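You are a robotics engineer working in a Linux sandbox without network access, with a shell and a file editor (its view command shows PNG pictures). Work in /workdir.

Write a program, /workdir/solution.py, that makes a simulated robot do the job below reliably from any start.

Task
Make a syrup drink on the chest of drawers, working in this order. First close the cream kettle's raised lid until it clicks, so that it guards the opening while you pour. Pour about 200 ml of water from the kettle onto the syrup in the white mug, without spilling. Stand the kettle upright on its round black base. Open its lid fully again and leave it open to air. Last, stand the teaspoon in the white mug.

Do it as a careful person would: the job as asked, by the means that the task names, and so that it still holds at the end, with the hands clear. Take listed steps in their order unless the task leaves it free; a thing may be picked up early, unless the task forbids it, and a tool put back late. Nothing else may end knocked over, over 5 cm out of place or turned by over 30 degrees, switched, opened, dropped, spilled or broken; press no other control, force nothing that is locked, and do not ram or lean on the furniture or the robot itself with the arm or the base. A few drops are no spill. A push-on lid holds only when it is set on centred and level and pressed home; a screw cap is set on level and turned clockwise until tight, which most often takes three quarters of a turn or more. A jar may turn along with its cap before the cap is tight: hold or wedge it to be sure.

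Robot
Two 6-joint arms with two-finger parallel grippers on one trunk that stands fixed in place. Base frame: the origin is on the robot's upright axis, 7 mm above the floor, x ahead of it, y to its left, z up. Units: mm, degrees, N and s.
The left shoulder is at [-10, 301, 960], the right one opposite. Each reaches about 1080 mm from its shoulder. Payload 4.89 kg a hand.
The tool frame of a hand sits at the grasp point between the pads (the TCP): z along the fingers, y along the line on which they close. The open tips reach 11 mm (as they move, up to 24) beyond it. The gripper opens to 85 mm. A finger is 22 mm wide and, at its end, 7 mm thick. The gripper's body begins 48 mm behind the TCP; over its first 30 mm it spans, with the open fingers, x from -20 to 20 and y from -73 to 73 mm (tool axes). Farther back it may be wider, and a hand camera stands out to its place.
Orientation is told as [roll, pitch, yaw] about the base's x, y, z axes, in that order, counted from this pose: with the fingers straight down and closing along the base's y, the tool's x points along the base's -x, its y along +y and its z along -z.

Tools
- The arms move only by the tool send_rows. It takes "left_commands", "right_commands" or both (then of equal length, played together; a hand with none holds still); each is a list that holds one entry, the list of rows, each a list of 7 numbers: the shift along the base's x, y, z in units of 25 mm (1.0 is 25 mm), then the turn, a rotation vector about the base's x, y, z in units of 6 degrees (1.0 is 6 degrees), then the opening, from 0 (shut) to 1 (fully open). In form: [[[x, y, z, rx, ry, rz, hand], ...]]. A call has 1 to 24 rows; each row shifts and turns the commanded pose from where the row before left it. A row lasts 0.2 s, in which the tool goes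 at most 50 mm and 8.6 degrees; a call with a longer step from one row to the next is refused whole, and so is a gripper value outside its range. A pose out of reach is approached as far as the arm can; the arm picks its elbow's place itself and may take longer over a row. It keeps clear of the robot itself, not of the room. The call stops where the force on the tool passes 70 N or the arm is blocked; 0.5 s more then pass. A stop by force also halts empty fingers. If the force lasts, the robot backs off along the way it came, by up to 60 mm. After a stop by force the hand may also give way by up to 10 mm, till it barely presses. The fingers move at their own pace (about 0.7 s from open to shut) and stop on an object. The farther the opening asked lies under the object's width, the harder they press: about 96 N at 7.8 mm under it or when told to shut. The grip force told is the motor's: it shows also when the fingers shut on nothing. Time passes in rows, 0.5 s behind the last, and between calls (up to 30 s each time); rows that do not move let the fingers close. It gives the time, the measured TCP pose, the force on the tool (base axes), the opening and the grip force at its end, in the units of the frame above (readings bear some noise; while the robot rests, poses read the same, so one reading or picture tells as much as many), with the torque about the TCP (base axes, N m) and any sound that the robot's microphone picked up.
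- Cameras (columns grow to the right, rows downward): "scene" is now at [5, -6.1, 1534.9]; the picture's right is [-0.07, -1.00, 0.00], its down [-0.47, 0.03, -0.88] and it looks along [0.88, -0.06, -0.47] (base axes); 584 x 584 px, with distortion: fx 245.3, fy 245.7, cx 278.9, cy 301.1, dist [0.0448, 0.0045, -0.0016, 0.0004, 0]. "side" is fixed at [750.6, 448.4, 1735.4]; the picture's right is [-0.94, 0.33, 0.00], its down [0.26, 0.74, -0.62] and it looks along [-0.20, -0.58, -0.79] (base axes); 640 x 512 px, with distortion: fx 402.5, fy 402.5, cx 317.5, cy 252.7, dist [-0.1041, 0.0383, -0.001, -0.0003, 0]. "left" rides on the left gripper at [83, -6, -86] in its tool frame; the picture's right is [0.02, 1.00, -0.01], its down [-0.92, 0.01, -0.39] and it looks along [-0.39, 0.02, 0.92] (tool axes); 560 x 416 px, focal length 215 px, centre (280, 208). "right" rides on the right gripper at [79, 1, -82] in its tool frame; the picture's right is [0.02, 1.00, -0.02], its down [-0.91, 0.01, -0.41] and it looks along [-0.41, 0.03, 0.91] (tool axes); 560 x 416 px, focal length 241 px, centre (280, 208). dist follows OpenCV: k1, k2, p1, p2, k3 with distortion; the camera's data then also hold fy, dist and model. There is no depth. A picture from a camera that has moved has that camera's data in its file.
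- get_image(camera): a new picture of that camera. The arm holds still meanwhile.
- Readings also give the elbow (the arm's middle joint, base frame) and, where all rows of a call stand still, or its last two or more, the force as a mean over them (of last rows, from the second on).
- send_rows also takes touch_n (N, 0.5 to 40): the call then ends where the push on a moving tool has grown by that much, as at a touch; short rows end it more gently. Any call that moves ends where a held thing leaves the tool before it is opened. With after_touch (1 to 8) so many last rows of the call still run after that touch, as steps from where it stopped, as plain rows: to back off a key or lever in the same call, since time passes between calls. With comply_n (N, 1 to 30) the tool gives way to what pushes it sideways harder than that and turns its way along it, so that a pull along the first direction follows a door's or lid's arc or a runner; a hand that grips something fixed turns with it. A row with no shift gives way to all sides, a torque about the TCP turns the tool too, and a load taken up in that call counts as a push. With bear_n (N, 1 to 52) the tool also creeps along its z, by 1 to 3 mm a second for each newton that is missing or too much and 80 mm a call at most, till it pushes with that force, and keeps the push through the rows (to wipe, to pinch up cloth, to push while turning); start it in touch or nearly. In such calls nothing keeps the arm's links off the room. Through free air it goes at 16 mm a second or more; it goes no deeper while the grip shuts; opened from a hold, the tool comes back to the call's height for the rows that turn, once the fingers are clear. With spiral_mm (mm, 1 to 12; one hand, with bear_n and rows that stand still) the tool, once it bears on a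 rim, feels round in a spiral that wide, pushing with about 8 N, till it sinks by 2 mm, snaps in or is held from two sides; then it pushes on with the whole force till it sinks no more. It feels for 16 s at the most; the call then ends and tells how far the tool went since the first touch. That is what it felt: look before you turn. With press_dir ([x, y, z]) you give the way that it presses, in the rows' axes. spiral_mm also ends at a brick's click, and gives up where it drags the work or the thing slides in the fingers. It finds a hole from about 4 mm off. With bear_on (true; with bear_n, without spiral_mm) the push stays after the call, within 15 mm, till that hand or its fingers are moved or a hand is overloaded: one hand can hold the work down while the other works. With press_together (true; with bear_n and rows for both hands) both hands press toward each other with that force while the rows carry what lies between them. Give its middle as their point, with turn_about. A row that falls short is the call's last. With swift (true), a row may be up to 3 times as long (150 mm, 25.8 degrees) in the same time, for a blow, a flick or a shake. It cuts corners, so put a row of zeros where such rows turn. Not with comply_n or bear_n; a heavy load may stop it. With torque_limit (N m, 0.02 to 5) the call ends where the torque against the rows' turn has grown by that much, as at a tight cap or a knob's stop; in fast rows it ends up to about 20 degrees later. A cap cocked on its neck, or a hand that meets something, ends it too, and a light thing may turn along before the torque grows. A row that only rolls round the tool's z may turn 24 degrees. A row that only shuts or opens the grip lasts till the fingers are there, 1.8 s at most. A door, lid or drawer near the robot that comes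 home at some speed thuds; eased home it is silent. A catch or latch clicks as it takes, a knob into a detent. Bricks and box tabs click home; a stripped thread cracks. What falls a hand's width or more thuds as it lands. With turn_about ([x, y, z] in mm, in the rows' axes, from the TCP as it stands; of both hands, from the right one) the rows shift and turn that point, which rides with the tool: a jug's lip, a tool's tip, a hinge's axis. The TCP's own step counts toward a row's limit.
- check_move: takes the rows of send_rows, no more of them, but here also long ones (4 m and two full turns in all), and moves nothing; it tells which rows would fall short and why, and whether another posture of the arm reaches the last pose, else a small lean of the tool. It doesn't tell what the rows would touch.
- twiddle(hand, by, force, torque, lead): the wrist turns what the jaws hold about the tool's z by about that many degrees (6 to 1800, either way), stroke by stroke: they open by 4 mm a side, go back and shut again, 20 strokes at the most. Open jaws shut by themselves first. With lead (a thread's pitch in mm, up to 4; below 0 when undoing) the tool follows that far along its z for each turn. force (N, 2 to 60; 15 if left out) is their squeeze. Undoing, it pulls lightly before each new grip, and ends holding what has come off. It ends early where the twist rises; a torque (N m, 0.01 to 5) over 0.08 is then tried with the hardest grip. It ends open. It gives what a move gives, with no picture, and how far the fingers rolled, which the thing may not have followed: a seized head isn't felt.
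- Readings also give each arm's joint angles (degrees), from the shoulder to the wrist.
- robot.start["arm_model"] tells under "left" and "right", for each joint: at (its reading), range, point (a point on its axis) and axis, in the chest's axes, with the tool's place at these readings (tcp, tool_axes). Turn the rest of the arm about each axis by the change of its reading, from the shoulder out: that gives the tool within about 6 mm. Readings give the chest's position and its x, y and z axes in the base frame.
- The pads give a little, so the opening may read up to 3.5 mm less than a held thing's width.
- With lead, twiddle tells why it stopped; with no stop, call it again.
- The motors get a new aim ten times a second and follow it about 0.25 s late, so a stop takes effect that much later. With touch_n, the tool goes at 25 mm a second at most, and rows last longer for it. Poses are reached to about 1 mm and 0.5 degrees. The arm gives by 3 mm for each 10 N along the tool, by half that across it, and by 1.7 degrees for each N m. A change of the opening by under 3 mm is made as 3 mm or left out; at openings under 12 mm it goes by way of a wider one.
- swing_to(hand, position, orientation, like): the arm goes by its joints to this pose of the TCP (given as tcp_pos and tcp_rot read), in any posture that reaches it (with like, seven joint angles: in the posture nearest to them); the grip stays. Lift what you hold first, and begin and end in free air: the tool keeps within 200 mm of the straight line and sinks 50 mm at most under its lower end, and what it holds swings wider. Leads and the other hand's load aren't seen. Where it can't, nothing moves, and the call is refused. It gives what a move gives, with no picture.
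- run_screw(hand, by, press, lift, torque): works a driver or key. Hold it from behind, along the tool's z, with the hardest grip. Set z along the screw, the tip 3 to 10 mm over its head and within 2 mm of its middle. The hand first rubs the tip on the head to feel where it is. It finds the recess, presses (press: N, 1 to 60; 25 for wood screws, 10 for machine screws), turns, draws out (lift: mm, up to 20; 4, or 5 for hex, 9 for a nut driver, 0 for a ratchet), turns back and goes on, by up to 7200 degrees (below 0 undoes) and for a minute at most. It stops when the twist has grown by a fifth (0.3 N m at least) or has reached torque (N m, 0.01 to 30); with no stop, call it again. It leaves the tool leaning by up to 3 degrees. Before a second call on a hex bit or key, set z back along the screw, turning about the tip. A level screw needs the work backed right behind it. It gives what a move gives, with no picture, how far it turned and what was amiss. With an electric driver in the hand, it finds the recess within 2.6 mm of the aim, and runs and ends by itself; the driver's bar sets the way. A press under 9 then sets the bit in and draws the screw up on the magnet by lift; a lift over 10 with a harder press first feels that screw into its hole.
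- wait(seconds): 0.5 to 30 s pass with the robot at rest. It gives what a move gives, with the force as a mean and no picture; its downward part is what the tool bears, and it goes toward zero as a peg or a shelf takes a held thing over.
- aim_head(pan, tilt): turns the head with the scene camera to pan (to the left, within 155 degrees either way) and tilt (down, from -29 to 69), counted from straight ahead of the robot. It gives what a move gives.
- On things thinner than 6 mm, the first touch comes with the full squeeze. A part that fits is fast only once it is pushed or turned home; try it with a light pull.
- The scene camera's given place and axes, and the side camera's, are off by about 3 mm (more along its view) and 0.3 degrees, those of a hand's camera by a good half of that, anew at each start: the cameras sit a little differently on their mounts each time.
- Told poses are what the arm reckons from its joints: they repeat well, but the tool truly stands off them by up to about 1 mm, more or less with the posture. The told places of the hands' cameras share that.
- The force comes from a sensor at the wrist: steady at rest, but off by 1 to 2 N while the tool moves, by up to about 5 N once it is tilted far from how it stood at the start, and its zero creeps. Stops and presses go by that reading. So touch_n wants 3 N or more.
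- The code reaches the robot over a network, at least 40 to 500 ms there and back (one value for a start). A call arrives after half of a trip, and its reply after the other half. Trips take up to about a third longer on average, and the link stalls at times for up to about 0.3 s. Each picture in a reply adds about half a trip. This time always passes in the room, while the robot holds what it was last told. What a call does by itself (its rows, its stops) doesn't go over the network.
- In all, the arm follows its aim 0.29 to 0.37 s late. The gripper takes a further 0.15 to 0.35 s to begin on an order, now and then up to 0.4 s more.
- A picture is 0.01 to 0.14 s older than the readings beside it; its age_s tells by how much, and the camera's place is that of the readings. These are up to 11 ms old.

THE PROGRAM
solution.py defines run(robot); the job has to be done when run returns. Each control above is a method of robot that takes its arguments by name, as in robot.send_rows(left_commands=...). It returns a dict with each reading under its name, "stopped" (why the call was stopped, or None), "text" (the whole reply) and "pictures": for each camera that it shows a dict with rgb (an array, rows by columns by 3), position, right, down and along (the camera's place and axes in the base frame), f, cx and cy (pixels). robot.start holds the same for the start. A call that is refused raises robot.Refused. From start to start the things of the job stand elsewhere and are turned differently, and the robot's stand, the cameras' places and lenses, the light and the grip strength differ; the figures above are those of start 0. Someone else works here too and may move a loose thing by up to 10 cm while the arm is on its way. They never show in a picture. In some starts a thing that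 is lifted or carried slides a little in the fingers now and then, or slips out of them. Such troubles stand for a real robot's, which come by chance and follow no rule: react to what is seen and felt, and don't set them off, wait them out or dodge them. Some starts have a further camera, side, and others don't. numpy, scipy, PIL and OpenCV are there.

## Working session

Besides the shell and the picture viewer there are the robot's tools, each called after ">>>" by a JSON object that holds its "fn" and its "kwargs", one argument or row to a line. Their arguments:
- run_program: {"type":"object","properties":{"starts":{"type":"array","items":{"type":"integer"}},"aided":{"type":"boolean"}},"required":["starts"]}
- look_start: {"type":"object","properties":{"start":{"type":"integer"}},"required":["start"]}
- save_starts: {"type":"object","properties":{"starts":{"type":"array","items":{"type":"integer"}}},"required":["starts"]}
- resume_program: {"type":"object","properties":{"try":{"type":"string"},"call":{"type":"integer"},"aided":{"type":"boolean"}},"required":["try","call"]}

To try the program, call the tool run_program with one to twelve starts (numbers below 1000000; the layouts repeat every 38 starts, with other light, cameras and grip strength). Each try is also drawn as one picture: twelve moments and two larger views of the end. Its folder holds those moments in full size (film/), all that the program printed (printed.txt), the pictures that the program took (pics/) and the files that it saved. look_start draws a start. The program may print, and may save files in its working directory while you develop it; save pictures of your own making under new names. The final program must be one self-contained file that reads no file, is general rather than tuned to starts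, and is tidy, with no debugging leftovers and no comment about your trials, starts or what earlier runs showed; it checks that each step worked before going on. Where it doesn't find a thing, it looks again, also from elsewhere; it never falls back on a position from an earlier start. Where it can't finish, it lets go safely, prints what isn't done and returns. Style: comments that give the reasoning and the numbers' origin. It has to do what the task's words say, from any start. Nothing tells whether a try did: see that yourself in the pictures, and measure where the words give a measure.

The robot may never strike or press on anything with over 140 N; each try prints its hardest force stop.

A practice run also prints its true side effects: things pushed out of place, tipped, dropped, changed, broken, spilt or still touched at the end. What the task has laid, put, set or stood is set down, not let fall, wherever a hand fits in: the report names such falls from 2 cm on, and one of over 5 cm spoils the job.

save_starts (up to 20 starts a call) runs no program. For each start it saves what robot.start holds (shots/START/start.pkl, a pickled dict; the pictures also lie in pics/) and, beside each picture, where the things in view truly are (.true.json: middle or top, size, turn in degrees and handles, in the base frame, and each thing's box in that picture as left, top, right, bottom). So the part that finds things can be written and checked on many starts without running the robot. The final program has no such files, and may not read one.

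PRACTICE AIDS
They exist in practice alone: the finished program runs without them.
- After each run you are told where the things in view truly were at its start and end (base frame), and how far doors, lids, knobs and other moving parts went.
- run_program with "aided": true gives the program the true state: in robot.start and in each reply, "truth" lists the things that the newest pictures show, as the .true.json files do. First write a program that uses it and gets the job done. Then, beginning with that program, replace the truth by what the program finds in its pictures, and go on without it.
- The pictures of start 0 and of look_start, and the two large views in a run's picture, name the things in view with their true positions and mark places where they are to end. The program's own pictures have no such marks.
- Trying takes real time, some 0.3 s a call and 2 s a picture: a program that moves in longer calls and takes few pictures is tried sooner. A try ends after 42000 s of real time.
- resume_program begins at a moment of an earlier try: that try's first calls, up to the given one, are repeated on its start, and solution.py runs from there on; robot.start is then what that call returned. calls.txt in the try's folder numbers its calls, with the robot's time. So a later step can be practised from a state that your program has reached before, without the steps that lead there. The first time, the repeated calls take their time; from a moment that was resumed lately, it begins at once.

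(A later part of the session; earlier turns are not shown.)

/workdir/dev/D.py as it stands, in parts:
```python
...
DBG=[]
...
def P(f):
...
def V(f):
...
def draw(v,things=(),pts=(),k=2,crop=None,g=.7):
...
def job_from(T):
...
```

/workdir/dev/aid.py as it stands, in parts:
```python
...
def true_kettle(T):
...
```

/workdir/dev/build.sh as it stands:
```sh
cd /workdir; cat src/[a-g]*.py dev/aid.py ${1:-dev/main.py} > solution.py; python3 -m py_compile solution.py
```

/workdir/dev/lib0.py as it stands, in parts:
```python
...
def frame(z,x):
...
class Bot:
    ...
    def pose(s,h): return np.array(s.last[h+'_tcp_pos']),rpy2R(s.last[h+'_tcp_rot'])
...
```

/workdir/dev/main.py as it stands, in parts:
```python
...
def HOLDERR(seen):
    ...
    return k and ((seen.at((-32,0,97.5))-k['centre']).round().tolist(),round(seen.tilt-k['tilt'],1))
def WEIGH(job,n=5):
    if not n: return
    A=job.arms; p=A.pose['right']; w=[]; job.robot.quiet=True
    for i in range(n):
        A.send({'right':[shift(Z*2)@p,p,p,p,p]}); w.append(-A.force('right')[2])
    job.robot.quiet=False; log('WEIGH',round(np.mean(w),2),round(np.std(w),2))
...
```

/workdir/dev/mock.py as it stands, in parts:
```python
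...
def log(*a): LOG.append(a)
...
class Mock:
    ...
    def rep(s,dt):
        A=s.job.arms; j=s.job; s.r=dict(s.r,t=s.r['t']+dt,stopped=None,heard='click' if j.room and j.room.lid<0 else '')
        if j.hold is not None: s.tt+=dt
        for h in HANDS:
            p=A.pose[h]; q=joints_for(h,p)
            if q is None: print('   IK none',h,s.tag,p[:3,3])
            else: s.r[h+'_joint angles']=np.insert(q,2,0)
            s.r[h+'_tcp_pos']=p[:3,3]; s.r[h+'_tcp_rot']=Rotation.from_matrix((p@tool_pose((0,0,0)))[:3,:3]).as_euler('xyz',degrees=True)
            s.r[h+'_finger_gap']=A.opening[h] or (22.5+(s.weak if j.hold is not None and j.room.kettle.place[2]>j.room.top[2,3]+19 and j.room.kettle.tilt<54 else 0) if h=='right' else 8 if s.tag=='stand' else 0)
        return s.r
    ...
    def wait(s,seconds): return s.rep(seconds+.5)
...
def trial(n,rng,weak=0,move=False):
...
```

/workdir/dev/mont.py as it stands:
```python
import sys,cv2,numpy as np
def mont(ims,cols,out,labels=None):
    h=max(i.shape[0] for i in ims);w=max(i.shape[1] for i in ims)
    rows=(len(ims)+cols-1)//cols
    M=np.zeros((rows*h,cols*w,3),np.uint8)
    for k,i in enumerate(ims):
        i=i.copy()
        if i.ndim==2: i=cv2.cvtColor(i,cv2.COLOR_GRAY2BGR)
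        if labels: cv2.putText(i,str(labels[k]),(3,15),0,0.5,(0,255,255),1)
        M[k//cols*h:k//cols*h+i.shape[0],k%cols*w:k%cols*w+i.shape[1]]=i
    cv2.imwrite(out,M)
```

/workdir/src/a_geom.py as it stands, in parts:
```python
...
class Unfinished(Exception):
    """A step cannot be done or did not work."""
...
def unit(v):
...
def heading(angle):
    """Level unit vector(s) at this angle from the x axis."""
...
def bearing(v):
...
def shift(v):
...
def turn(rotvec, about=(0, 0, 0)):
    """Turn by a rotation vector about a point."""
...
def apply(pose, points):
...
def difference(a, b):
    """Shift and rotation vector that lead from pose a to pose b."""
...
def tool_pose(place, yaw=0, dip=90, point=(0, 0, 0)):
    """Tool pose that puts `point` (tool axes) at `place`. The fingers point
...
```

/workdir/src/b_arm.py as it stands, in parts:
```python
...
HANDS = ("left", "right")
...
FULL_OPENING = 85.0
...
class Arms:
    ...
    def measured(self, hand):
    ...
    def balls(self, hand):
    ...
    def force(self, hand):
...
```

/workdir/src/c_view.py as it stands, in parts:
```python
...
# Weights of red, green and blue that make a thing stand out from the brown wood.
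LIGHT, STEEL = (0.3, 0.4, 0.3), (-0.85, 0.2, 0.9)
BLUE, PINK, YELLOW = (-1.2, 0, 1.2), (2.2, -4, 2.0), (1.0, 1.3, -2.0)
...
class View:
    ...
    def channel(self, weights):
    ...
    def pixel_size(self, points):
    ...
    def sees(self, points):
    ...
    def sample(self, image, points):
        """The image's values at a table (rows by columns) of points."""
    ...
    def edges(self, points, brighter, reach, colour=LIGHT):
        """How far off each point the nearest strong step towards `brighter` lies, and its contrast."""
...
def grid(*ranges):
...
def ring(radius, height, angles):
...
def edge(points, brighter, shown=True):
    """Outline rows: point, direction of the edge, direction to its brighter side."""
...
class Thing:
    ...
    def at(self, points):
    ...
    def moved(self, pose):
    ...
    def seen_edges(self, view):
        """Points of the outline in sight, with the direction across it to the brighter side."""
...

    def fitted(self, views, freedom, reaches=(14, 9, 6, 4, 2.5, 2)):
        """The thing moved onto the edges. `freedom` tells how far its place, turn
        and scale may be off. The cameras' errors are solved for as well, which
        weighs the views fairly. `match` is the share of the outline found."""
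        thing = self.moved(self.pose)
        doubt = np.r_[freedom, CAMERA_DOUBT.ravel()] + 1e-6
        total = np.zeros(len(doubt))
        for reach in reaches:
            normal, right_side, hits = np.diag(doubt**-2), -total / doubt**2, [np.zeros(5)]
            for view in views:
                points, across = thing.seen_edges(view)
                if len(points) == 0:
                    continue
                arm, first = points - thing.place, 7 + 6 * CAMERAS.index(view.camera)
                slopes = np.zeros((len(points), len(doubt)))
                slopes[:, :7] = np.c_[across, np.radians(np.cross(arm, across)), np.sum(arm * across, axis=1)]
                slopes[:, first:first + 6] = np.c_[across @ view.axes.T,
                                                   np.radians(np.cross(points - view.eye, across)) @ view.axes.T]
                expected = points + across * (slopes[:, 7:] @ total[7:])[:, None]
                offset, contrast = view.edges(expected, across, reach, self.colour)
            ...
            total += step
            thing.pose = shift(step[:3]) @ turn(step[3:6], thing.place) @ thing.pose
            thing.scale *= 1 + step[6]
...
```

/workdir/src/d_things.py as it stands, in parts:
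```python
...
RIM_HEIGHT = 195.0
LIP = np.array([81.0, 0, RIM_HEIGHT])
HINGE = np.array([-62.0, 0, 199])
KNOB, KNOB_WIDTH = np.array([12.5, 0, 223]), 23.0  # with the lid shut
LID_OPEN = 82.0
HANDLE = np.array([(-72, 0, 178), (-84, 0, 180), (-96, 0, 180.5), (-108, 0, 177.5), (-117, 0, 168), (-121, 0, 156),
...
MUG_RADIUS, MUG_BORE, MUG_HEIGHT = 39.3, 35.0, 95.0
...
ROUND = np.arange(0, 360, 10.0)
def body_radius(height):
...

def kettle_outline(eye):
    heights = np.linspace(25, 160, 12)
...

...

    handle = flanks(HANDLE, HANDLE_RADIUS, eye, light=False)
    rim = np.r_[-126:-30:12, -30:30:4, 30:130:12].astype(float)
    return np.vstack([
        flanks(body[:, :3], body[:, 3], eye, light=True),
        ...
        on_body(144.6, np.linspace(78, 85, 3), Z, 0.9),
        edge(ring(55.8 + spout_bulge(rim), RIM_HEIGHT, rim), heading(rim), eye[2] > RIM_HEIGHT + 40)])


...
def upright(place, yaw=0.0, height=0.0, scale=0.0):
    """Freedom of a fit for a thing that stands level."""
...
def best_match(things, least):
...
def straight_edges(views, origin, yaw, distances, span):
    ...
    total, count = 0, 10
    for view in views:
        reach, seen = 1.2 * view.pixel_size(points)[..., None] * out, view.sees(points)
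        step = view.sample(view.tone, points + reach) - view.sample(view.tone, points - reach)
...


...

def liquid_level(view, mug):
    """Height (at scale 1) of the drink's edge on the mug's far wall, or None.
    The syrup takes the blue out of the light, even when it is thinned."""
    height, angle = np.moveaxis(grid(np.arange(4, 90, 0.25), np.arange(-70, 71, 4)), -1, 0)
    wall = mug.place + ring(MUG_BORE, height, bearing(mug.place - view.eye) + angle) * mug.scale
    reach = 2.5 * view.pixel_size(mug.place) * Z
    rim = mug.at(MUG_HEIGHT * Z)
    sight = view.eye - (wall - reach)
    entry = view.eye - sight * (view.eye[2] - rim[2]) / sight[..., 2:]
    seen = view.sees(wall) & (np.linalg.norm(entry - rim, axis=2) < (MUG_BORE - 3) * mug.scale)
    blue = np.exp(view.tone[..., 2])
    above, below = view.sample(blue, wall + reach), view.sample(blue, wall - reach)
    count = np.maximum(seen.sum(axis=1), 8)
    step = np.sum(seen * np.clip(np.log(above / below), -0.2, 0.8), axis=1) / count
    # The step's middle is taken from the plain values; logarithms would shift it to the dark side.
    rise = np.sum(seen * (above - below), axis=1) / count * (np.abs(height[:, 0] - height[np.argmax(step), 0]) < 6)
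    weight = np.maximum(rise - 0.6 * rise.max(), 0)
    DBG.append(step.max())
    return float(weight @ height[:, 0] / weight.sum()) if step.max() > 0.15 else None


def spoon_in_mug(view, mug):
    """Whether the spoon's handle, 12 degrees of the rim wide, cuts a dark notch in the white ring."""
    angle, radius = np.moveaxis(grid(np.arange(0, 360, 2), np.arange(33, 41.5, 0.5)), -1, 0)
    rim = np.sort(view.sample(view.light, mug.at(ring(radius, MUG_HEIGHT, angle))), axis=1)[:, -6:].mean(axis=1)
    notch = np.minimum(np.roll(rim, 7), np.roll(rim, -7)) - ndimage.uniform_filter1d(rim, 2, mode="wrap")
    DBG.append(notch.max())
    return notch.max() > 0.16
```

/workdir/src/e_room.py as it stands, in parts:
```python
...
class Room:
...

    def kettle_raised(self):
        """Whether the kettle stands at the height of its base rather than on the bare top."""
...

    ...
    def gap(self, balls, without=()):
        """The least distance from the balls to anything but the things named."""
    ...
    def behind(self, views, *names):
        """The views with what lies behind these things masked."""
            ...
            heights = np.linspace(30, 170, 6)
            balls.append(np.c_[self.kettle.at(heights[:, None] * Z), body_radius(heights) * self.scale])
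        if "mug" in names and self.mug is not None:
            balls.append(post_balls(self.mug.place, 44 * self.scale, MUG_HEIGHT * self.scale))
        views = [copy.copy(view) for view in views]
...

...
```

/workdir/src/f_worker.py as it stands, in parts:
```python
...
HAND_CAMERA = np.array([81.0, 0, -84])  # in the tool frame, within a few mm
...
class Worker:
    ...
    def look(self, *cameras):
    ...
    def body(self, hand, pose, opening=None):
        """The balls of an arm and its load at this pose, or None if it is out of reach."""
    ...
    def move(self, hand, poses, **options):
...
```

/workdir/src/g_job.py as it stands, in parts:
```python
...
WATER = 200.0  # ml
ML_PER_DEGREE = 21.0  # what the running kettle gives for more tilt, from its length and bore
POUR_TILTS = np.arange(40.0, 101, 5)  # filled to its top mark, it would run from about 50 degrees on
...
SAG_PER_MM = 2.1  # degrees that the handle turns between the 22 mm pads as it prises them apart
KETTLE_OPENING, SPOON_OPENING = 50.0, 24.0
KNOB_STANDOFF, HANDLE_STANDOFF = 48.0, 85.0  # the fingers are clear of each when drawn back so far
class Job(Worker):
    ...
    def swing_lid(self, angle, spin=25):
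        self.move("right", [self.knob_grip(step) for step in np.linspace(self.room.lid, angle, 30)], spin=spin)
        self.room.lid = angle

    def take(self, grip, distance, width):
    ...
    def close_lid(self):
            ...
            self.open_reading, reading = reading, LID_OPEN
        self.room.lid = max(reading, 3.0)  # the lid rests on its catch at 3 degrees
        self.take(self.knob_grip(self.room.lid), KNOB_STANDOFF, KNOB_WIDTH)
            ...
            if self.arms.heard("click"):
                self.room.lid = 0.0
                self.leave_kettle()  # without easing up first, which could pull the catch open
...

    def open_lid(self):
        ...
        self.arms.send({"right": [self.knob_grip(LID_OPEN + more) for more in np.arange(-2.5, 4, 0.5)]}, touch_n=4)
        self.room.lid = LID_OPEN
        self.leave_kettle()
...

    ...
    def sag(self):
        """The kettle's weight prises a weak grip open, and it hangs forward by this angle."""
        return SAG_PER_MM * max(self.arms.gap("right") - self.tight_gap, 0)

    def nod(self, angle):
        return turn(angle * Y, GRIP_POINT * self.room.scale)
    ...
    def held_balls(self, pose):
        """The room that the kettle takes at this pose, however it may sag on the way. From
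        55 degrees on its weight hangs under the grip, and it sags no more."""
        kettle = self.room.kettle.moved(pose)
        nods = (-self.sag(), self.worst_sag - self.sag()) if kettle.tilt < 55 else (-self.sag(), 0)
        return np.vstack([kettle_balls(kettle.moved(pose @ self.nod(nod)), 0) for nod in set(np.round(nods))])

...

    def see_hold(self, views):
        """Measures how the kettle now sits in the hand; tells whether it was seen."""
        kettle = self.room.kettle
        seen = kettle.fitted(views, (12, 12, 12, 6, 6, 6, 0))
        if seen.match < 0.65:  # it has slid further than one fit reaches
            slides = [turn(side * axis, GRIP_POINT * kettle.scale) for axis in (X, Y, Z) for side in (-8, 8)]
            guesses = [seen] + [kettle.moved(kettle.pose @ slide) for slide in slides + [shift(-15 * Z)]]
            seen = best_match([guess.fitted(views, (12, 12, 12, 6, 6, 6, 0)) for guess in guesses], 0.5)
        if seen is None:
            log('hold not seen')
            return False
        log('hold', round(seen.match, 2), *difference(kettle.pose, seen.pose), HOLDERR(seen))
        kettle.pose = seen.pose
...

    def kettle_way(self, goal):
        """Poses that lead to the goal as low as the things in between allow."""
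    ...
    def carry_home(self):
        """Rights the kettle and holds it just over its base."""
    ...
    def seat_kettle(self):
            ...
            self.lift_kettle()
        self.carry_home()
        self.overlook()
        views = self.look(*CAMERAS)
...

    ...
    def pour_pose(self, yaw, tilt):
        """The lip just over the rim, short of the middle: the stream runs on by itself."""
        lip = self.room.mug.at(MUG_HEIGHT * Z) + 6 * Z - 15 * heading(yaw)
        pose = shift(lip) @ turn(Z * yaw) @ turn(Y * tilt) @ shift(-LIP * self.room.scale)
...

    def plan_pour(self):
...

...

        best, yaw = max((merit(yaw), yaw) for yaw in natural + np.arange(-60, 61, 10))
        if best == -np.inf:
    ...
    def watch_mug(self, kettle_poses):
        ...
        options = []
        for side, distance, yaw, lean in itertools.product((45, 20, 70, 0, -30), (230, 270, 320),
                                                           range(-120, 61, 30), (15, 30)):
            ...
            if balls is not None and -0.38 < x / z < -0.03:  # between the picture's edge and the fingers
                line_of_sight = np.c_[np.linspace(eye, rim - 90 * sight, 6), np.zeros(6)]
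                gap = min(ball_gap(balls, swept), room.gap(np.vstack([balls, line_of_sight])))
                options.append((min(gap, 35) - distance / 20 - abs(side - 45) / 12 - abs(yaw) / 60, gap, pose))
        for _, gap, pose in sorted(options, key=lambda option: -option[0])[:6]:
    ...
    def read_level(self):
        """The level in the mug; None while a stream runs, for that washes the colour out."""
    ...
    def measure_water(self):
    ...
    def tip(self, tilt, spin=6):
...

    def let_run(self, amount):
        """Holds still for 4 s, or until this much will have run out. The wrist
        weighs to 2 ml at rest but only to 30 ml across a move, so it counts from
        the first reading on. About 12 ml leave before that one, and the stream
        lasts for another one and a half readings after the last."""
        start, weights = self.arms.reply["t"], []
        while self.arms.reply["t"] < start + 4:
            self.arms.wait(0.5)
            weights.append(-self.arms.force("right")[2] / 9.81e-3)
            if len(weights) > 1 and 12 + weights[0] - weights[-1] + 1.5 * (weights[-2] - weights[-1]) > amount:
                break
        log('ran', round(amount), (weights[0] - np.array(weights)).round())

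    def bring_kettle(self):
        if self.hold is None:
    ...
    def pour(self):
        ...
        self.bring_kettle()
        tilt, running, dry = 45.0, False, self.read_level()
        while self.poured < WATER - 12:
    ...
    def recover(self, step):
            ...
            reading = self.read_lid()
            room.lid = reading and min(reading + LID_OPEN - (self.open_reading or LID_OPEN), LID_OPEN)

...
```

View /tmp/m.png

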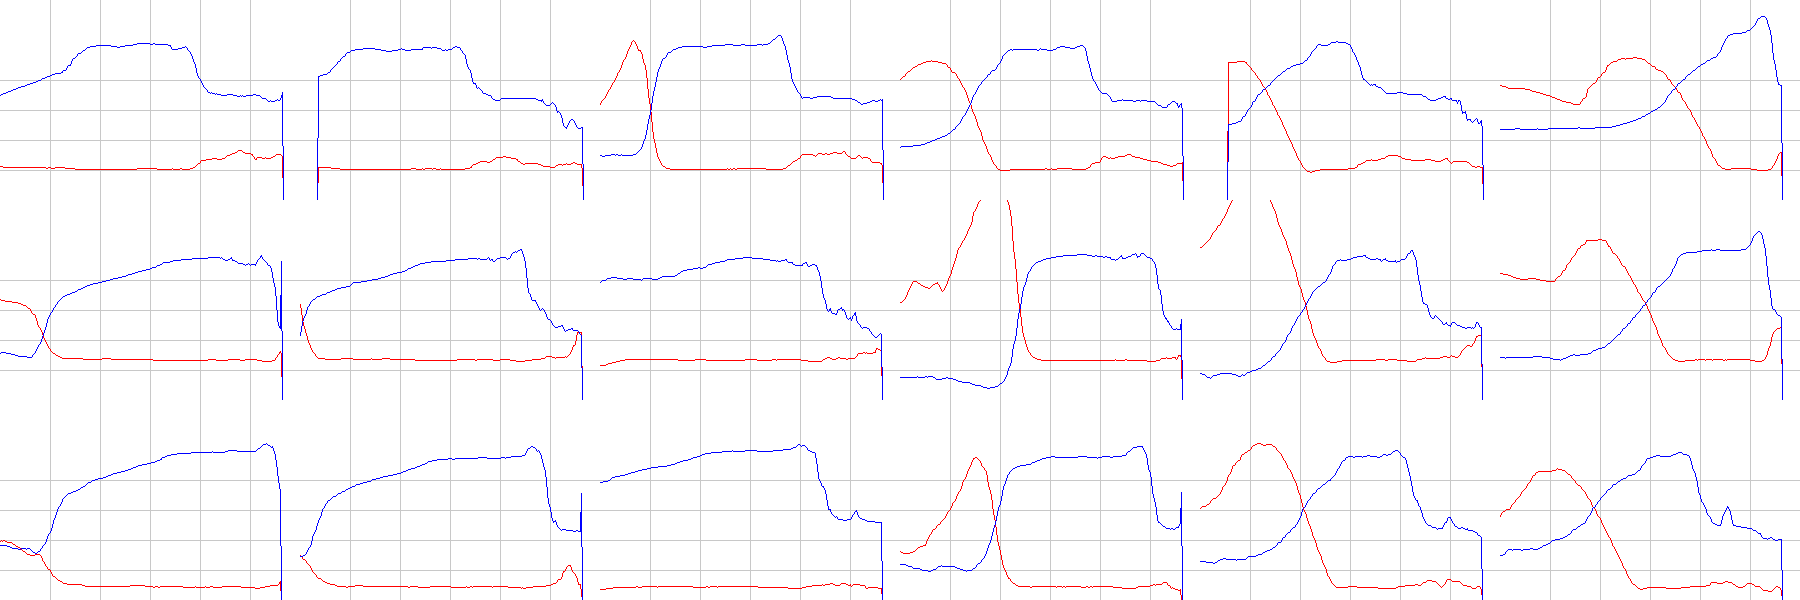

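```bash
cd /workdir && python3 - <<'E'
f='/workdir/src/d_things.py'; s=open(f).read()
a=s.index('def liquid_level'); b=s.index('def spoon_in_mug')
s=s[:a]+'''def liquid_level(view, mug):
    """Height (at scale 1) of the drink's edge on the mug's far wall, or None.
    The syrup takes the blue out of the light, even when it is thinned."""
    heights = np.arange(-4, 90, 0.25)
    height, angle = np.moveaxis(grid(heights, np.arange(-70, 71, 4)), -1, 0)
    wall = mug.place + ring(MUG_BORE, height, bearing(mug.place - view.eye) + angle) * mug.scale
    reach = 2.5 * view.pixel_size(mug.place) * Z
    rim = mug.at(MUG_HEIGHT * Z)
    sight = view.eye - (wall - reach)
    entry = view.eye - sight * (view.eye[2] - rim[2]) / sight[..., 2:]
    seen = view.sees(wall) & (np.linalg.norm(entry - rim, axis=2) < (MUG_BORE - 3) * mug.scale)
    rows = seen.sum(axis=1) > 6
    if rows.sum() < len(rows) / 2:
        return None
    heights, wall, share = heights[rows], wall[rows], seen[rows] / seen[rows].sum(axis=1, keepdims=True)
    # Colour tells the drink from shadows, but it sets in only some mm under the edge.
    tint = np.sum(share * view.sample(view.channel(SYRUP), wall), axis=1)
    tint -= np.percentile(tint, 4)
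    white = heights[(tint < 0.12) & (heights > heights[np.argmax(tint - heights / 500)])]
    DBG.append(tint[heights < 70].max())
    if tint[heights < 70].max() < 0.17 or len(white) == 0:
        return None
    # The edge's middle is taken from the plain values; logarithms would shift it to the dark side.
    blue = np.exp(view.tone[..., 2])
    rise = np.sum(share * (view.sample(blue, wall + reach) - view.sample(blue, wall - reach)), axis=1)
    rise *= np.abs(heights - white[0] - 2) < 8
    weight = np.maximum(rise - 0.7 * rise.max(), 0)
    return float(weight @ heights / weight.sum()) if rise.max() > 0 else None


'''+s[b:]
open(f,'w').write(s)
f='/workdir/src/c_view.py'; s=open(f).read()
s=s.replace("LIGHT, STEEL = (0.3, 0.4, 0.3), (-0.85, 0.2, 0.9)","LIGHT, STEEL, SYRUP = (0.3, 0.4, 0.3), (-0.85, 0.2, 0.9), (0.5, 0.5, -1)")
s=s.replace("def fitted(self, views, freedom, reaches=(14, 9, 6, 4, 2.5, 2)):","def fitted(self, views, freedom, reaches=(14, 9, 6, 4, 2.5, 2), frame=None):")
s=s.replace('''        and scale may be off. The cameras' errors are solved for as well, which
        weighs the views fairly. `match` is the share of the outline found."""''','''        and scale may be off, along and about the base's axes or those of `frame`.
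        The cameras' errors are solved for as well, which weighs the views
        fairly. `match` is the share of the outline found."""''')
s=s.replace('''            for view in views:
                points, across = thing.seen_edges(view)''','''            axes, pivot = (np.eye(3), thing.place) if frame is None else (frame[:3, :3], frame[:3, 3])
            for view in views:
                points, across = thing.seen_edges(view)''')
s=s.replace("arm, first = points - thing.place,","arm, first = points - pivot,")
s=s.replace("np.c_[across, np.radians(np.cross(arm, across)), np.sum","np.c_[across @ axes, np.radians(np.cross(arm, across)) @ axes, np.sum")
s=s.replace("shift(step[:3]) @ turn(step[3:6], thing.place) @ thing.pose","shift(axes @ step[:3]) @ turn(axes @ step[3:6], pivot) @ thing.pose")
open(f,'w').write(s)
E
cat > /tmp/a.py <<'E'
exec(open('/workdir/dev/D.py').read())
for s in (39,79,76,80):
    fs=sorted(glob.glob(f'/workdir/runs/013_start{s}/p*left_pour*')); R=job_from(P(fs[0])['truth']).room; o=[]
    for f in fs[3::2]+fs[-1:]:
        v=V(f); l=liquid_level(v,R.mug.fitted([v],upright(6),(9,6,4,2.5,2))); o.append(f'{l and round(l,1)}/{DBG[-1]:.1f}')
    print(s,*o)
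# hold scatter
for s in (39,79,76,80):
    fs=sorted(glob.glob(f'/workdir/runs/013_start{s}/p*_pour*')); j=job_from(P(fs[0])['truth']); K=j.room.kettle
    groups=[]
    for i,f in enumerate(fs):
        if '_right_' in f: groups.append([V(x) for x in fs[i-1:i+2] if x==f or x==fs[i-1] or '_scene' in x])
    hold=None; print('##',s)
    for g in groups[1:]:
        A=g[1].A; tool=A.measured('right')
        if hold is None: hold=np.linalg.inv(tool)@true_kettle(g[1].T)[0]; g0=A.gap('right')
        k=K.moved(tool@hold@j.nod(2.1*max(A.gap('right')-g0,0)))
        a=k.fitted(g,(12,12,12,6,6,6,0)); b=k.fitted(g,(10,1,4,5,5,0,0),frame=tool)
        print(g[1].T['kettle']['tilt'],round(k.tilt),(k.at((-32,0,97.5))-g[1].T['kettle']['centre']).round().astype(int),*[f"{((x.at(LIP)-k.at(LIP))@tool[:3,:3]).round().astype(int)} {x.match:.2f}" for x in (a,b)]) if s in (39,79) else print(((b.at(LIP)-k.at(LIP))@tool[:3,:3]).round().astype(int),end='')
E
python3 /tmp/a.py | tr -s ' '
```

```text
39 12.2/0.4 12.3/0.4 12.3/0.4 12.1/0.4 12.2/0.4 12.0/0.4 11.8/0.3 12.1/0.3 12.0/0.3 14.2/0.7 55.6/1.0 67.1/0.9 66.7/0.7 66.7/0.7
79 10.6/0.3 10.9/0.3 10.9/0.3 10.9/0.3 10.9/0.3 10.7/0.3 11.0/0.3 10.7/0.3 10.8/0.3 11.0/0.7 11.1/0.6 47.8/0.8 65.4/0.8 84.9/0.8 83.4/0.7 83.4/0.7
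76 10.3/0.3 10.8/0.3 10.6/0.3 10.7/0.3 10.9/0.3 10.7/0.3 10.9/0.3 11.1/0.3 11.0/0.3 42.0/0.8 72.4/1.0 76.3/0.8 79.2/0.8 79.2/0.8
80 9.8/0.4 10.2/0.4 10.3/0.4 10.2/0.4 10.2/0.4 10.0/0.4 9.9/0.4 10.0/0.4 10.0/0.4 10.5/0.8 47.5/1.2 65.4/1.2 65.0/0.8 65.0/0.8
## 39
0 0 [0 0 0] [-2 -1 -1] 0.84 [-1 0 -3] 0.83
1 1 [2 0 3] [ 1 -1 -6] 0.82 [ 2 0 -7] 0.82
39 39 [3 1 2] [ 1 -1 -7] 0.78 [ 3 0 -9] 0.79
45 45 [2 3 4] [ 2 -1 -5] 0.64 [ 3 -1 -5] 0.60
47 48 [2 4 5] [ 3 -2 -5] 0.80 [ 6 -1 -3] 0.61
55 55 [2 7 5] [ 7 -1 -4] 0.81 [ 6 -1 -4] 0.88
62 63 [2 7 4] [ 6 -1 -4] 0.75 [ 6 -1 -4] 0.76
67 67 [0 9 4] [10 2 -3] 0.62 [ 7 0 -4] 0.66
70 70 [1 8 3] [ 9 1 -4] 0.71 [ 7 -1 -5] 0.75
73 73 [1 8 3] [ 9 1 -3] 0.75 [ 7 -1 -4] 0.79
70 73 [2 5 3] [ 3 -3 -6] 0.79 [ 5 -1 -4] 0.72
73 75 [2 6 3] [ 5 -1 -4] 0.76 [ 5 -1 -4] 0.77
## 79
0 0 [ 0 0 -1] [-3 -1 -1] 0.82 [-2 0 -2] 0.81
1 0 [-1 0 1] [1 0 1] 0.85 [0 0 2] 0.84
40 39 [-1 1 0] [ 5 4 -5] 0.59 [ 1 0 -3] 0.62
48 47 [-1 1 0] [2 1 2] 0.65 [0 0 1] 0.65
54 53 [-1 2 -1] [1 0 1] 0.64 [-2 -1 -3] 0.60
58 58 [-7 0 0] [-2 1 11] 0.59 [-3 0 11] 0.59
66 67 [-9 -1 -2] [-2 4 3] 0.50 [-4 1 3] 0.44
67 67 [-9 -1 -1] [-1 5 3] 0.55 [-5 1 1] 0.46
68 68 [-9 -1 -1] [-3 2 6] 0.42 [-3 1 7] 0.50
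73 74 [-9 -1 0] [-2 3 18] 0.53 [-3 1 17] 0.55
74 75 [-8 -2 0] [-4 1 19] 0.59 [-3 1 18] 0.63
74 75 [-9 -2 0] [-3 2 19] 0.66 [-3 1 18] 0.68
77 77 [-8 -2 -1] [-2 3 18] 0.56 [-3 1 17] 0.57
81 82 [-8 -2 -1] [-3 1 19] 0.66 [-3 0 18] 0.66
## 76
[-2 0 -1][-2 0 -1][-2 0 -4][-3 0 -2][-3 0 -3][-2 -1 -4][-2 -1 -4][-2 -1 -4][-1 -1 -5][-2 -1 -6][-2 -1 -5][-3 -1 -4]## 80
[-3 0 -1][-3 0 1][-2 0 -2][-4 -1 -4][-2 -1 -4][-3 -1 -4][-4 -1 -5][-4 -1 -7][-3 -1 -4][-3 -1 -5][-4 -1 -4][-4 -1 -4]
```

```bash
cd /workdir && cat > /tmp/a.py <<'E'
exec(open('/workdir/dev/D.py').read())
ims=[]
fs=sorted(glob.glob(f'/workdir/runs/013_start76/p*left_pour*')); R=job_from(P(fs[0])['truth']).room
for f in fs[-7::2]:
    v=V(f); m=R.mug.fitted([v],upright(6),(9,6,4,2.5,2)); l=liquid_level(v,m); ims.append(draw(v,[m],[m.at(ring(35,l,ROUND))],k=3,crop=(370,330)))
mont(ims,4,'/tmp/m.png',['']*4)
ims=[]
for s,ks in ((79,(5,9)),(39,(3,8))):
    fs=sorted(glob.glob(f'/workdir/runs/013_start{s}/p*_pour*')); j=job_from(P(fs[0])['truth']); K=j.room.kettle
    groups=[fs[i-1:i+1] for i,f in enumerate(fs) if '_right_' in f][1:]
    g=[V(x) for x in groups[0]]; hold=np.linalg.inv(g[1].A.measured('right'))@true_kettle(g[1].T)[0]; g0=g[1].A.gap('right')
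    for i in ks[1:]:
        g=[V(x) for x in groups[i]]; A=g[1].A; tool=A.measured('right')
        b=K.moved(tool@hold@j.nod(2.1*max(A.gap('right')-g0,0))).fitted(g,(10,1,4,5,5,0,0),frame=tool)
        ims+=[draw(v,[b],k=1.35) for v in g]
mont(ims,2,'/tmp/n.png',['']*8)
E
python3 /tmp/a.py
```

```text
(no output)
```

View /tmp/m.png

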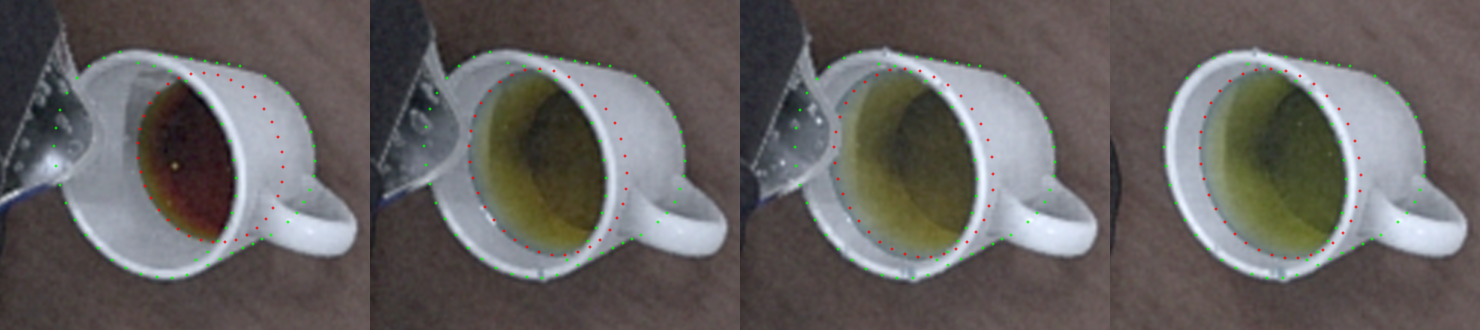

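View /tmp/n.png

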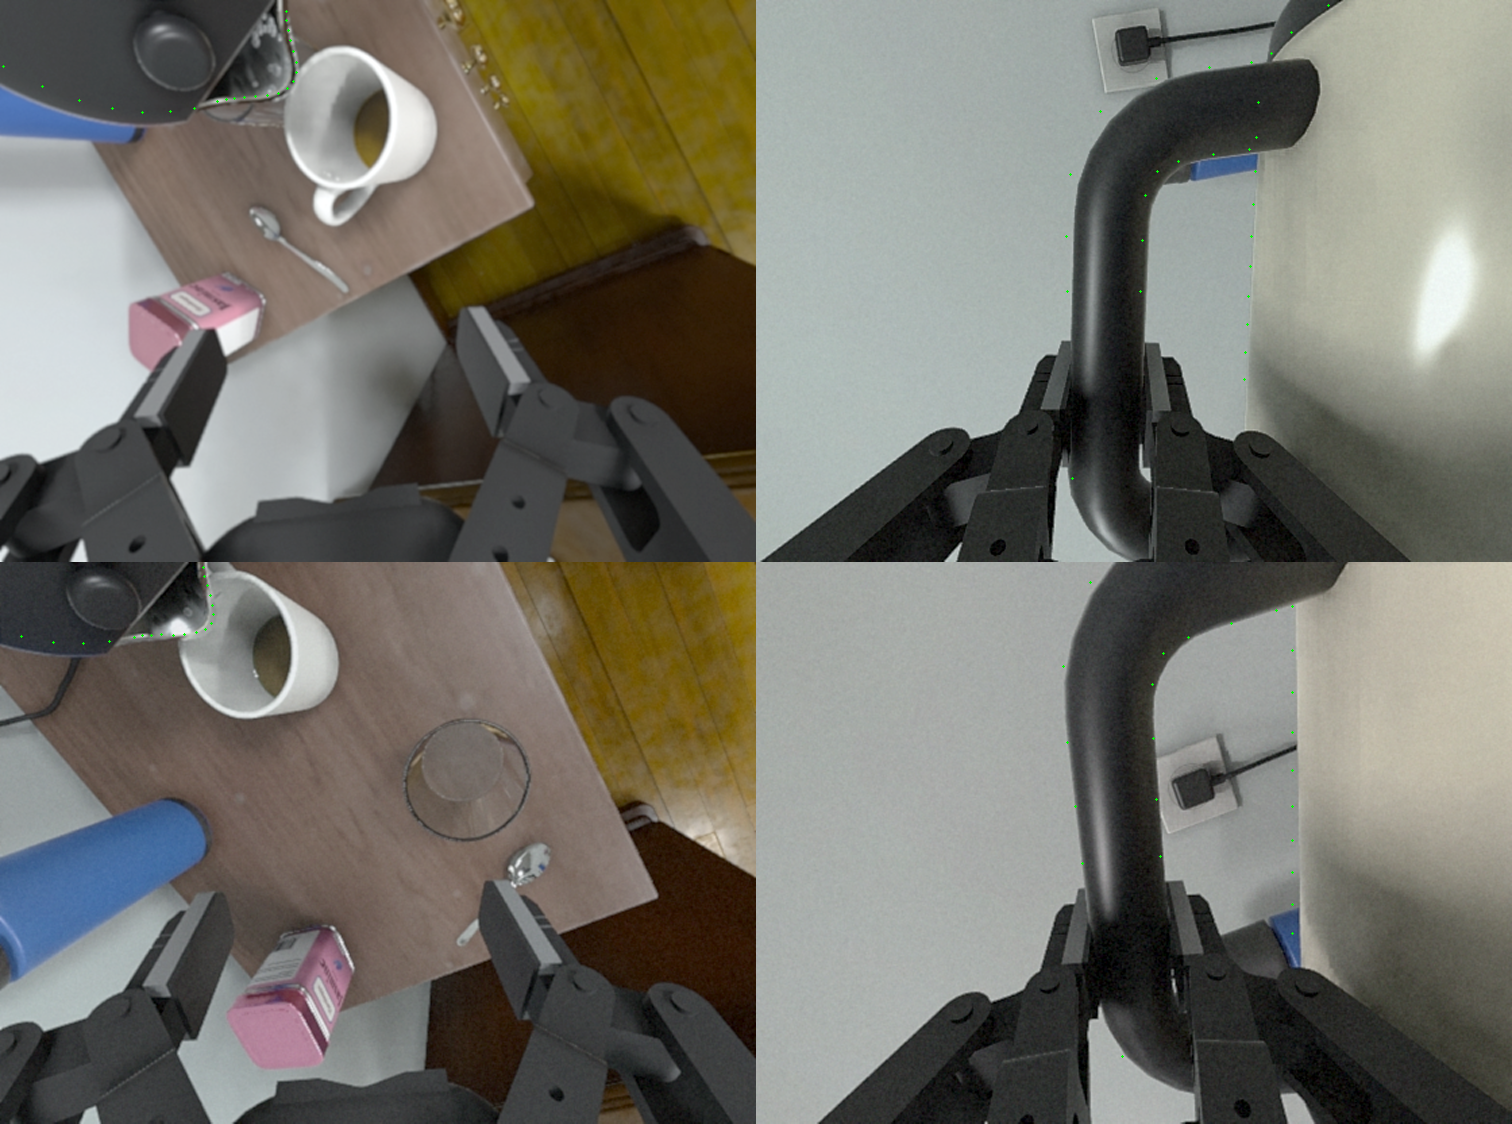

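```bash
cd /workdir && python3 - <<'E'
def rep(a,b):
    global s
    assert s.count(a)==1,a
    s=s.replace(a,b)
f='/workdir/src/d_things.py'; s=open(f).read()
rep('def kettle_outline(eye):','def kettle_outline(eye, shut=False):')
rep('''    rim = np.r_[-126:-30:12, -30:30:4, 30:130:12].astype(float)
''','''    rim = np.arange(-21, 22, 2.0) if shut else np.r_[-126:-30:12, -30:30:4, 30:130:12].astype(float)
    cover, above = np.arange(40, 321, 10.0), eye[2] > RIM_HEIGHT + 40
''')
rep('''heading(rim), eye[2] > RIM_HEIGHT + 40)])''','''heading(rim), above),
        edge(ring(LID_RADIUS, HINGE[2], cover), heading(cover), above and shut)])''')
rep('LID_OPEN = 82.0','LID_RADIUS, LID_OPEN = 62.0, 82.0')
rep('''    return float(weight @ heights / weight.sum()) if rise''','''    DBG.insert(0,(white[0],heights[(tint>0.25)&(heights<white[0])].max(initial=0)))
    return float(weight @ heights / weight.sum()) if rise''')
open(f,'w').write(s)
f='/workdir/src/e_room.py'; s=open(f).read()
rep('''body_radius(heights) * self.scale])
''','''body_radius(heights) * self.scale])
            balls.append(np.c_[self.kettle.at(ring((58, 71, 58), RIM_HEIGHT - 4, (-13, 0, 13))), np.full(3, 14)])
''')
rep('''    def kettle_raised(''','''    def set_lid(self, angle):
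        self.lid = angle
        self.kettle.outline = functools.partial(kettle_outline, shut=angle < 5)

    def kettle_raised(''')
open(f,'w').write(s)
E
cat > /tmp/a.py <<'E'
exec(open('/workdir/dev/D.py').read())
off=[]
for s in (39,79,76,80):
    fs=sorted(glob.glob(f'/workdir/runs/013_start{s}/p*_pour*')); j=job_from(P(fs[0])['truth']); R=j.room; R.set_lid(0); K=R.kettle; o=[];o2=[]
    groups=[[V(x) for x in fs[i-1:i+2] if x==f or x==fs[i-1] or '_scene' in x] for i,f in enumerate(fs) if '_right_' in f][1:]
    g=groups[0]; hold=np.linalg.inv(g[1].A.measured('right'))@true_kettle(g[1].T)[0]; g0=g[1].A.gap('right')
    for g in groups:
        A=g[1].A; tool=A.measured('right'); k=K.moved(tool@hold)
        if k.tilt<58: k=k.moved(k.pose@j.nod(2.1*max(A.gap('right')-g0,0)))
        b=k.fitted(g,(10,2,4,5,5,0,0),frame=tool); R.kettle=b
        o.append(f"{((b.at(LIP)-k.at(LIP))@tool[:3,:3]).round().astype(int)} {b.match:.2f}")
        p=ring(62.,199,np.arange(40,321,10.)); p=p[g[0].sees(b.at(p))]
        if len(p): e,c=g[0].edges(b.at(p),unit(p*(1,1,0))@b.pose[:3,:3].T,5); off+=list(e[c>.08])
        v,=R.behind(g[:1],'kettle'); l=liquid_level(v,R.mug.fitted([v],upright(6),(9,6,4,2.5,2)))
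        if k.tilt>69: o2.append(l and np.array([l,l-DBG[0][0],DBG[0][0]-DBG[0][1]]))
    print(s,*o); print('   ',*o2)
print(np.percentile(off,(25,50,75)))
E
python3 /tmp/a.py | tr -s ' '
```

```text
39 [-1 -1 -1] 0.88 [ 2 0 -6] 0.87 [ 3 -1 -8] 0.78 [ 3 -1 -5] 0.72 [ 5 -1 -3] 0.67 [ 7 -1 -4] 0.84 [ 8 -1 -3] 0.72 [ 9 -1 -5] 0.82 [ 8 -1 -5] 0.71 [ 8 -1 -4] 0.82 [ 7 -1 -5] 0.73 [ 8 -1 -4] 0.80
 [12.1 0.6 4. ] [13.9 -2.3 2.2] [55.5 -1.5 1.8] [66.9 4.2 3.2]
79 [-2 -1 -1] 0.85 [0 0 2] 0.88 [ 1 0 -5] 0.61 [0 0 1] 0.66 [ 0 -1 2] 0.64 [-1 1 14] 0.68 [-3 0 7] 0.64 [-3 0 9] 0.51 [-3 1 3] 0.58 [-3 2 18] 0.66 [-4 1 19] 0.75 [-3 1 19] 0.74 [-2 2 19] 0.73 [-2 2 23] 0.73
 [11.2 -2.8 2.8] [11.2 -2.8 3. ] [47.9 -0.9 2. ] [65.6 4.6 3.8] [84.9 5.7 4. ]
76 [-1 -1 0] 0.83 [-1 -1 -1] 0.85 [-2 -1 -4] 0.80 [-2 0 0] 0.90 [-2 0 0] 0.85 [ 0 -1 -2] 0.79 [ 0 -1 -1] 0.75 [-1 0 0] 0.66 [ 0 0 -1] 0.72 [-1 1 0] 0.71 [-2 0 0] 0.77 [-2 0 0] 0.77
 [11.2 2.7 8.5] [42.2 -1.8 2.2] [72.8 4.1 3.2] [81.4 7.2 4.2]
80 [-2 -1 2] 0.85 [-3 -1 2] 0.84 [-1 0 0] 0.84 [-3 0 0] 0.80 [-2 -1 0] 0.77 [-2 -1 0] 0.77 [-2 0 0] 0.73 [-1 -1 -6] 0.73 [-1 0 -2] 0.69 [-1 -1 -2] 0.74 [-2 0 -2] 0.68 [-2 0 1] 0.70
 [10. 0. 3.8] [10.5 -3.2 3. ] [47.4 -1.6 1.8] [65.4 3.9 3. ]
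[-3. -2. -1.]
```

```bash
cd /workdir && python3 - <<'E'
def rep(a,b):
    global s
    assert s.count(a)==1,a
    s=s.replace(a,b)
f='/workdir/src/d_things.py'; s=open(f).read()
rep('LID_RADIUS, LID_OPEN = 62.0','LID_RADIUS, LID_OPEN = 60.3')
rep('''    DBG.insert(0,(white[0],heights[(tint>0.25)&(heights<white[0])].max(initial=0)))
''','')
rep('rise *= np.abs(heights - white[0] - 2) < 8','rise *= np.exp(-((heights - white[0] - 1) / 7)**4)')
open(f,'w').write(s)
f='/workdir/src/g_job.py'; s=open(f).read()
rep('''        self.room.lid = angle
''','''        self.room.set_lid(angle)
''')
rep('self.room.lid = max(reading, 3.0)','self.room.set_lid(max(reading, 3.0))')
rep('self.room.lid = 0.0','self.room.set_lid(0.0)')
rep('self.room.lid = LID_OPEN','self.room.set_lid(LID_OPEN)')
rep('room.lid = reading and min(reading + LID_OPEN - (self.open_reading or LID_OPEN), LID_OPEN)','room.set_lid(reading and min(reading + LID_OPEN - (self.open_reading or LID_OPEN), LID_OPEN))')
rep('''        """The kettle's weight prises a weak grip open, and it hangs forward by this angle."""
        return''','''        """The kettle's weight prises a weak grip open, and it hangs forward by this angle."""
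        if self.room.kettle.moved(self.arms.pose["right"] @ self.hold).tilt > BALANCED:
            return 0.0
        return''')
rep('''however it may sag on the way. From
        55 degrees on its weight hangs under the grip, and it sags no more."""''','''however it may sag on the way."""''')
rep('if kettle.tilt < 55 else','if kettle.tilt < BALANCED else')
rep('''KETTLE_OPENING, SPOON''','''BALANCED = 57.0  # the tilt at which its weight hangs under the grip, so that it sags no more
KETTLE_OPENING, SPOON''')
rep('ML_PER_DEGREE = 21.0  # what the running kettle gives for more tilt, from its length and bore','ML_PER_DEGREE = 24.0  # about the most that the running kettle gives for more tilt, from its length and bore')
a=s.index('    def see_hold('); b=s.index("        if seen is None:\n            log('hold not")
s=s[:a]+'''    def see_hold(self, views):
        """Measures how the kettle now sits in the hand; tells whether it was seen.
        Between the pads it can only slide and swivel. Once it is balanced, its tilt
        is taken from the arm alone: a degree too much would be 20 ml."""
        kettle, tool = self.room.kettle, self.arms.pose["right"]
        freedom = (10, 2, 4, 5, 5, 4 * (kettle.tilt < BALANCED - 15), 0)
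        slides = [np.eye(4), shift(12 * X)] + [turn(angle * axis) for axis in (X, Y) for angle in (-6, 6)]
        fits = [kettle.moved(tool @ slide @ np.linalg.inv(tool) @ kettle.pose).fitted(views, freedom, frame=tool)
                for slide in slides]
        fits[0].match += 0.03  # in doubt, it has not slid
        seen = best_match(fits, 0.5)
'''+s[b:]
rep('''*difference(kettle.pose, seen.pose), HOLDERR(seen))''','''seen.at(LIP) - kettle.at(LIP), HOLDERR(seen))''')
rep('- 15 * heading(yaw)','- 17 * heading(yaw)')
rep('natural + np.arange(-60, 61, 10)','natural + np.arange(-90, 71, 10)')
a=s.index('        for side, distance, yaw, lean in'); b=s.index('                line_of_sight')
s=s[:a]+'''        for side, distance, yaw, (lean, dip) in itertools.product((55, 25, 85, -10, -50), (230, 270, 320),
                                                                  range(-120, 61, 30), ((30, 105), (15, 97), (15, 113))):
            sight = -unit(heading(self.pour_yaw + side) + np.sqrt(3) * Z)
            eye = rim - distance * sight
            pose = turn(lean * unit(np.cross(-Z, sight)), eye) @ tool_pose(eye, yaw, dip, HAND_CAMERA)
            x, _, z = sight @ pose[:3, :3]
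            balls = self.body("left", pose, FULL_OPENING)
            if balls is not None and -0.42 < x / z < -0.15:  # well between the picture's edge and the fingers
'''+s[b:]
rep('abs(side - 45) / 12','abs(side - 55) / 12')
a=s.index('    def let_run('); b=s.index('    def bring_kettle(')
s=s[:a]+'''    def let_run(self, amount):
        """Holds still for 3.5 s, or until this much will have run out. The wrist
        weighs to 2 ml at rest but only to 30 ml across a move. So it counts between
        readings, and adds one and a half intervals for tipping and tipping back."""
        start, weights = self.arms.reply["t"], []
        while self.arms.reply["t"] < start + 3.5:
            self.arms.wait(0.5)
            weights.append(-self.arms.force("right")[2] / 9.81e-3)
            lost = -np.diff(weights)
            if len(lost) and lost.sum() + 1.5 * (lost[0] + lost[-1]) > amount:
                break
        log('ran', round(amount), (weights[0] - np.array(weights)).round())

'''+s[b:]
a=s.index('        tilt, running, dry ='); b=s.index('        self.carry_home()\n        self.measure_water()')
s=s[:a]+'''        tilt, portion = 45.0, None
        while self.poured < WATER - 10:
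            before, missing = self.poured, WATER - self.poured
            if portion is None:  # it has not run yet
                step = min(5 if tilt < 64 else 3, 1 + missing / 50)
            else:  # the stream dies away so slowly that a quarter of the last portion is still to come
                step = np.clip((missing - portion / 4) / (ML_PER_DEGREE * self.room.scale**3), 0, 3.5)
                step = max(step, 1.0) if portion < 5 else step
            tilt += step
            if tilt > POUR_TILTS[-1]:
                raise Unfinished(f"the kettle is empty after {self.poured:.0f} ml")
            self.tip(tilt)
            if portion is None:
                level = self.read_level()
                if level is not None and level < self.room.level + 2:
                    self.see_hold(self.look(*HANDS))
                    continue
            self.let_run(missing)
            self.tip(tilt - 6, spin=15)
            self.measure_water()
            self.see_hold(self.look(*HANDS))
            if portion is not None or self.poured > before + 8:
                portion = self.poured - before
'''+s[b:]
open(f,'w').write(s)
E
sed -i 's/j.room.kettle.tilt<54 else/j.room.kettle.moved(p@j.hold).tilt<45 else/' dev/mock.py; sed -i "s/def WEIGH(job,n=5)/def WEIGH(job,n=3)/" dev/main.py; sh dev/build.sh
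export OMP_NUM_THREADS=1; timeout 560 python3 dev/mock.py '(6,20,3,9)' 1 5 > /tmp/o0 2>&1 & timeout 560 python3 dev/mock.py '(0,3,20,10,26)' 0 5 > /tmp/o1 2>&1; wait; cat /tmp/o0 /tmp/o1
```

```text
6 t 213 76 cpu 11 ml 195 yaw 101 lip [182.0, 156.0] [('watch', 37), ('grip', 96)]
20 t 215 78 cpu 11 ml 195 yaw 95 lip [208.0, 175.0] [('watch', 36), ('grip', 38)]
3 t 212 82 cpu 13 ml 195 yaw 142 lip [44.0, 7.0] [('watch', 36), ('grip', 14)]
9 t 212 78 cpu 10 ml 195 yaw 75 lip [16.0, 7.0] [('watch', 32), ('grip', 15)]
0 t 255 73 cpu 15 ml 197 yaw 83 lip [16.0, 8.0] [('watch', 35), ('grip', 8), ('lay', 30), ('grip', 74)]
3 t 218 78 cpu 14 ml 195 yaw 92 lip [40.0, 7.0] [('watch', 43), ('grip', 19)]
20 t 214 80 cpu 10 ml 195 yaw 75 lip [10.0, 9.0] [('watch', 36), ('grip', 37)]
10 t 213 73 cpu 11 ml 194 yaw 93 lip [16.0, 6.0] [('watch', 41), ('grip', 81)]
26 t 207 71 cpu 10 ml 194 yaw 83 lip [16.0, 6.0] [('watch', 42), ('grip', 21)]
```

```bash
cd /workdir && cat > /tmp/a.py <<'E'
__name__='x'
exec(open('/workdir/dev/mock.py').read())
class Stop(Exception): pass
def pp(self):
    R=self.room; natural=bearing(R.top[:3,1]); res=[]
    for d in np.arange(-100,101,10):
        poses=[self.pour_pose(natural+d,t) for t in POUR_TILTS]; way=self.kettle_way(poses[0])
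        gap=min(self.gap("right",p@np.linalg.inv(self.hold),22,("kettle","arm")) for p in way[::2]+poses)
        res.append((d,int(max(gap,-99)),int(R.kettle.moved(poses[7]).at(LIP)[2]-R.mug.at(95*Z)[2])))
    best=min([r[2] for r in res if r[1]>5] or [999]); loc=lambda p:apply(np.linalg.inv(R.top),p)[:2].round()
    if best>35: print(N,best,'mug',loc(R.mug.place),{k[:2]:loc(v)-loc(R.mug.place) for k,v in R.others.items() if np.linalg.norm(v-R.mug.place)<250},'reach',[r[0] for r in res if r[1]>5][::max(1,sum(r[1]>5 for r in res)-1)],'low',[r[0] for r in res if r[2]<35],flush=True)
    raise Stop
Job.plan_pour=pp
for rep in (int(sys.argv[1]),int(sys.argv[1])+2):
  for N in range(38):
    try: trial(N,np.random.default_rng(N+100*rep),0,True)
    except Stop: pass
E
export OMP_NUM_THREADS=1; python3 /tmp/a.py 1 > /tmp/o0 2>&1 & python3 /tmp/a.py 2 > /tmp/o1 2>&1; wait; cat /tmp/o0 /tmp/o1 | sed 's/np.int64//g; s/array//g; s/[()]//g' | tr -s ' '
```

```text
6 167 mug [ 65. 172.] {'fl': [102., -63.], 'ti': [-25., 149.], 'tu': [-159., -4.]} reach [10, 40] low [-60, -50, -40, -30, -20, -10]
20 188 mug [ 4. 204.] {'fl': [ 71., -73.], 'ti': [ 59., 105.], 'tu': [-162., 16.]} reach [10, 50] low [-60, -50]
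6 165 mug [ 75. 155.] {'fl': [ 92., -46.], 'ti': [-35., 166.], 'tu': [-169., 13.]} reach [10, 30] low [-60, -50, -40, -30]
20 135 mug [-37. 226.] {'fl': [112., -95.], 'ti': [100., 83.], 'tu': [-121., -6.]} reach [0, 50] low [-60, -50, -40, -30, -20, -10]
20 188 mug [ 1. 205.] {'fl': [ 74., -74.], 'ti': [ 62., 104.], 'tu': [-159., 15.]} reach [10, 50] low [-60, -50, -40]
22 119 mug [ 11. 127.] {'fl': [102., -13.], 'tu': [-77., 119.]} reach [0, 40] low [-100, -90, -80, -70, -60, -50, -40, -30, -20, -10]
```

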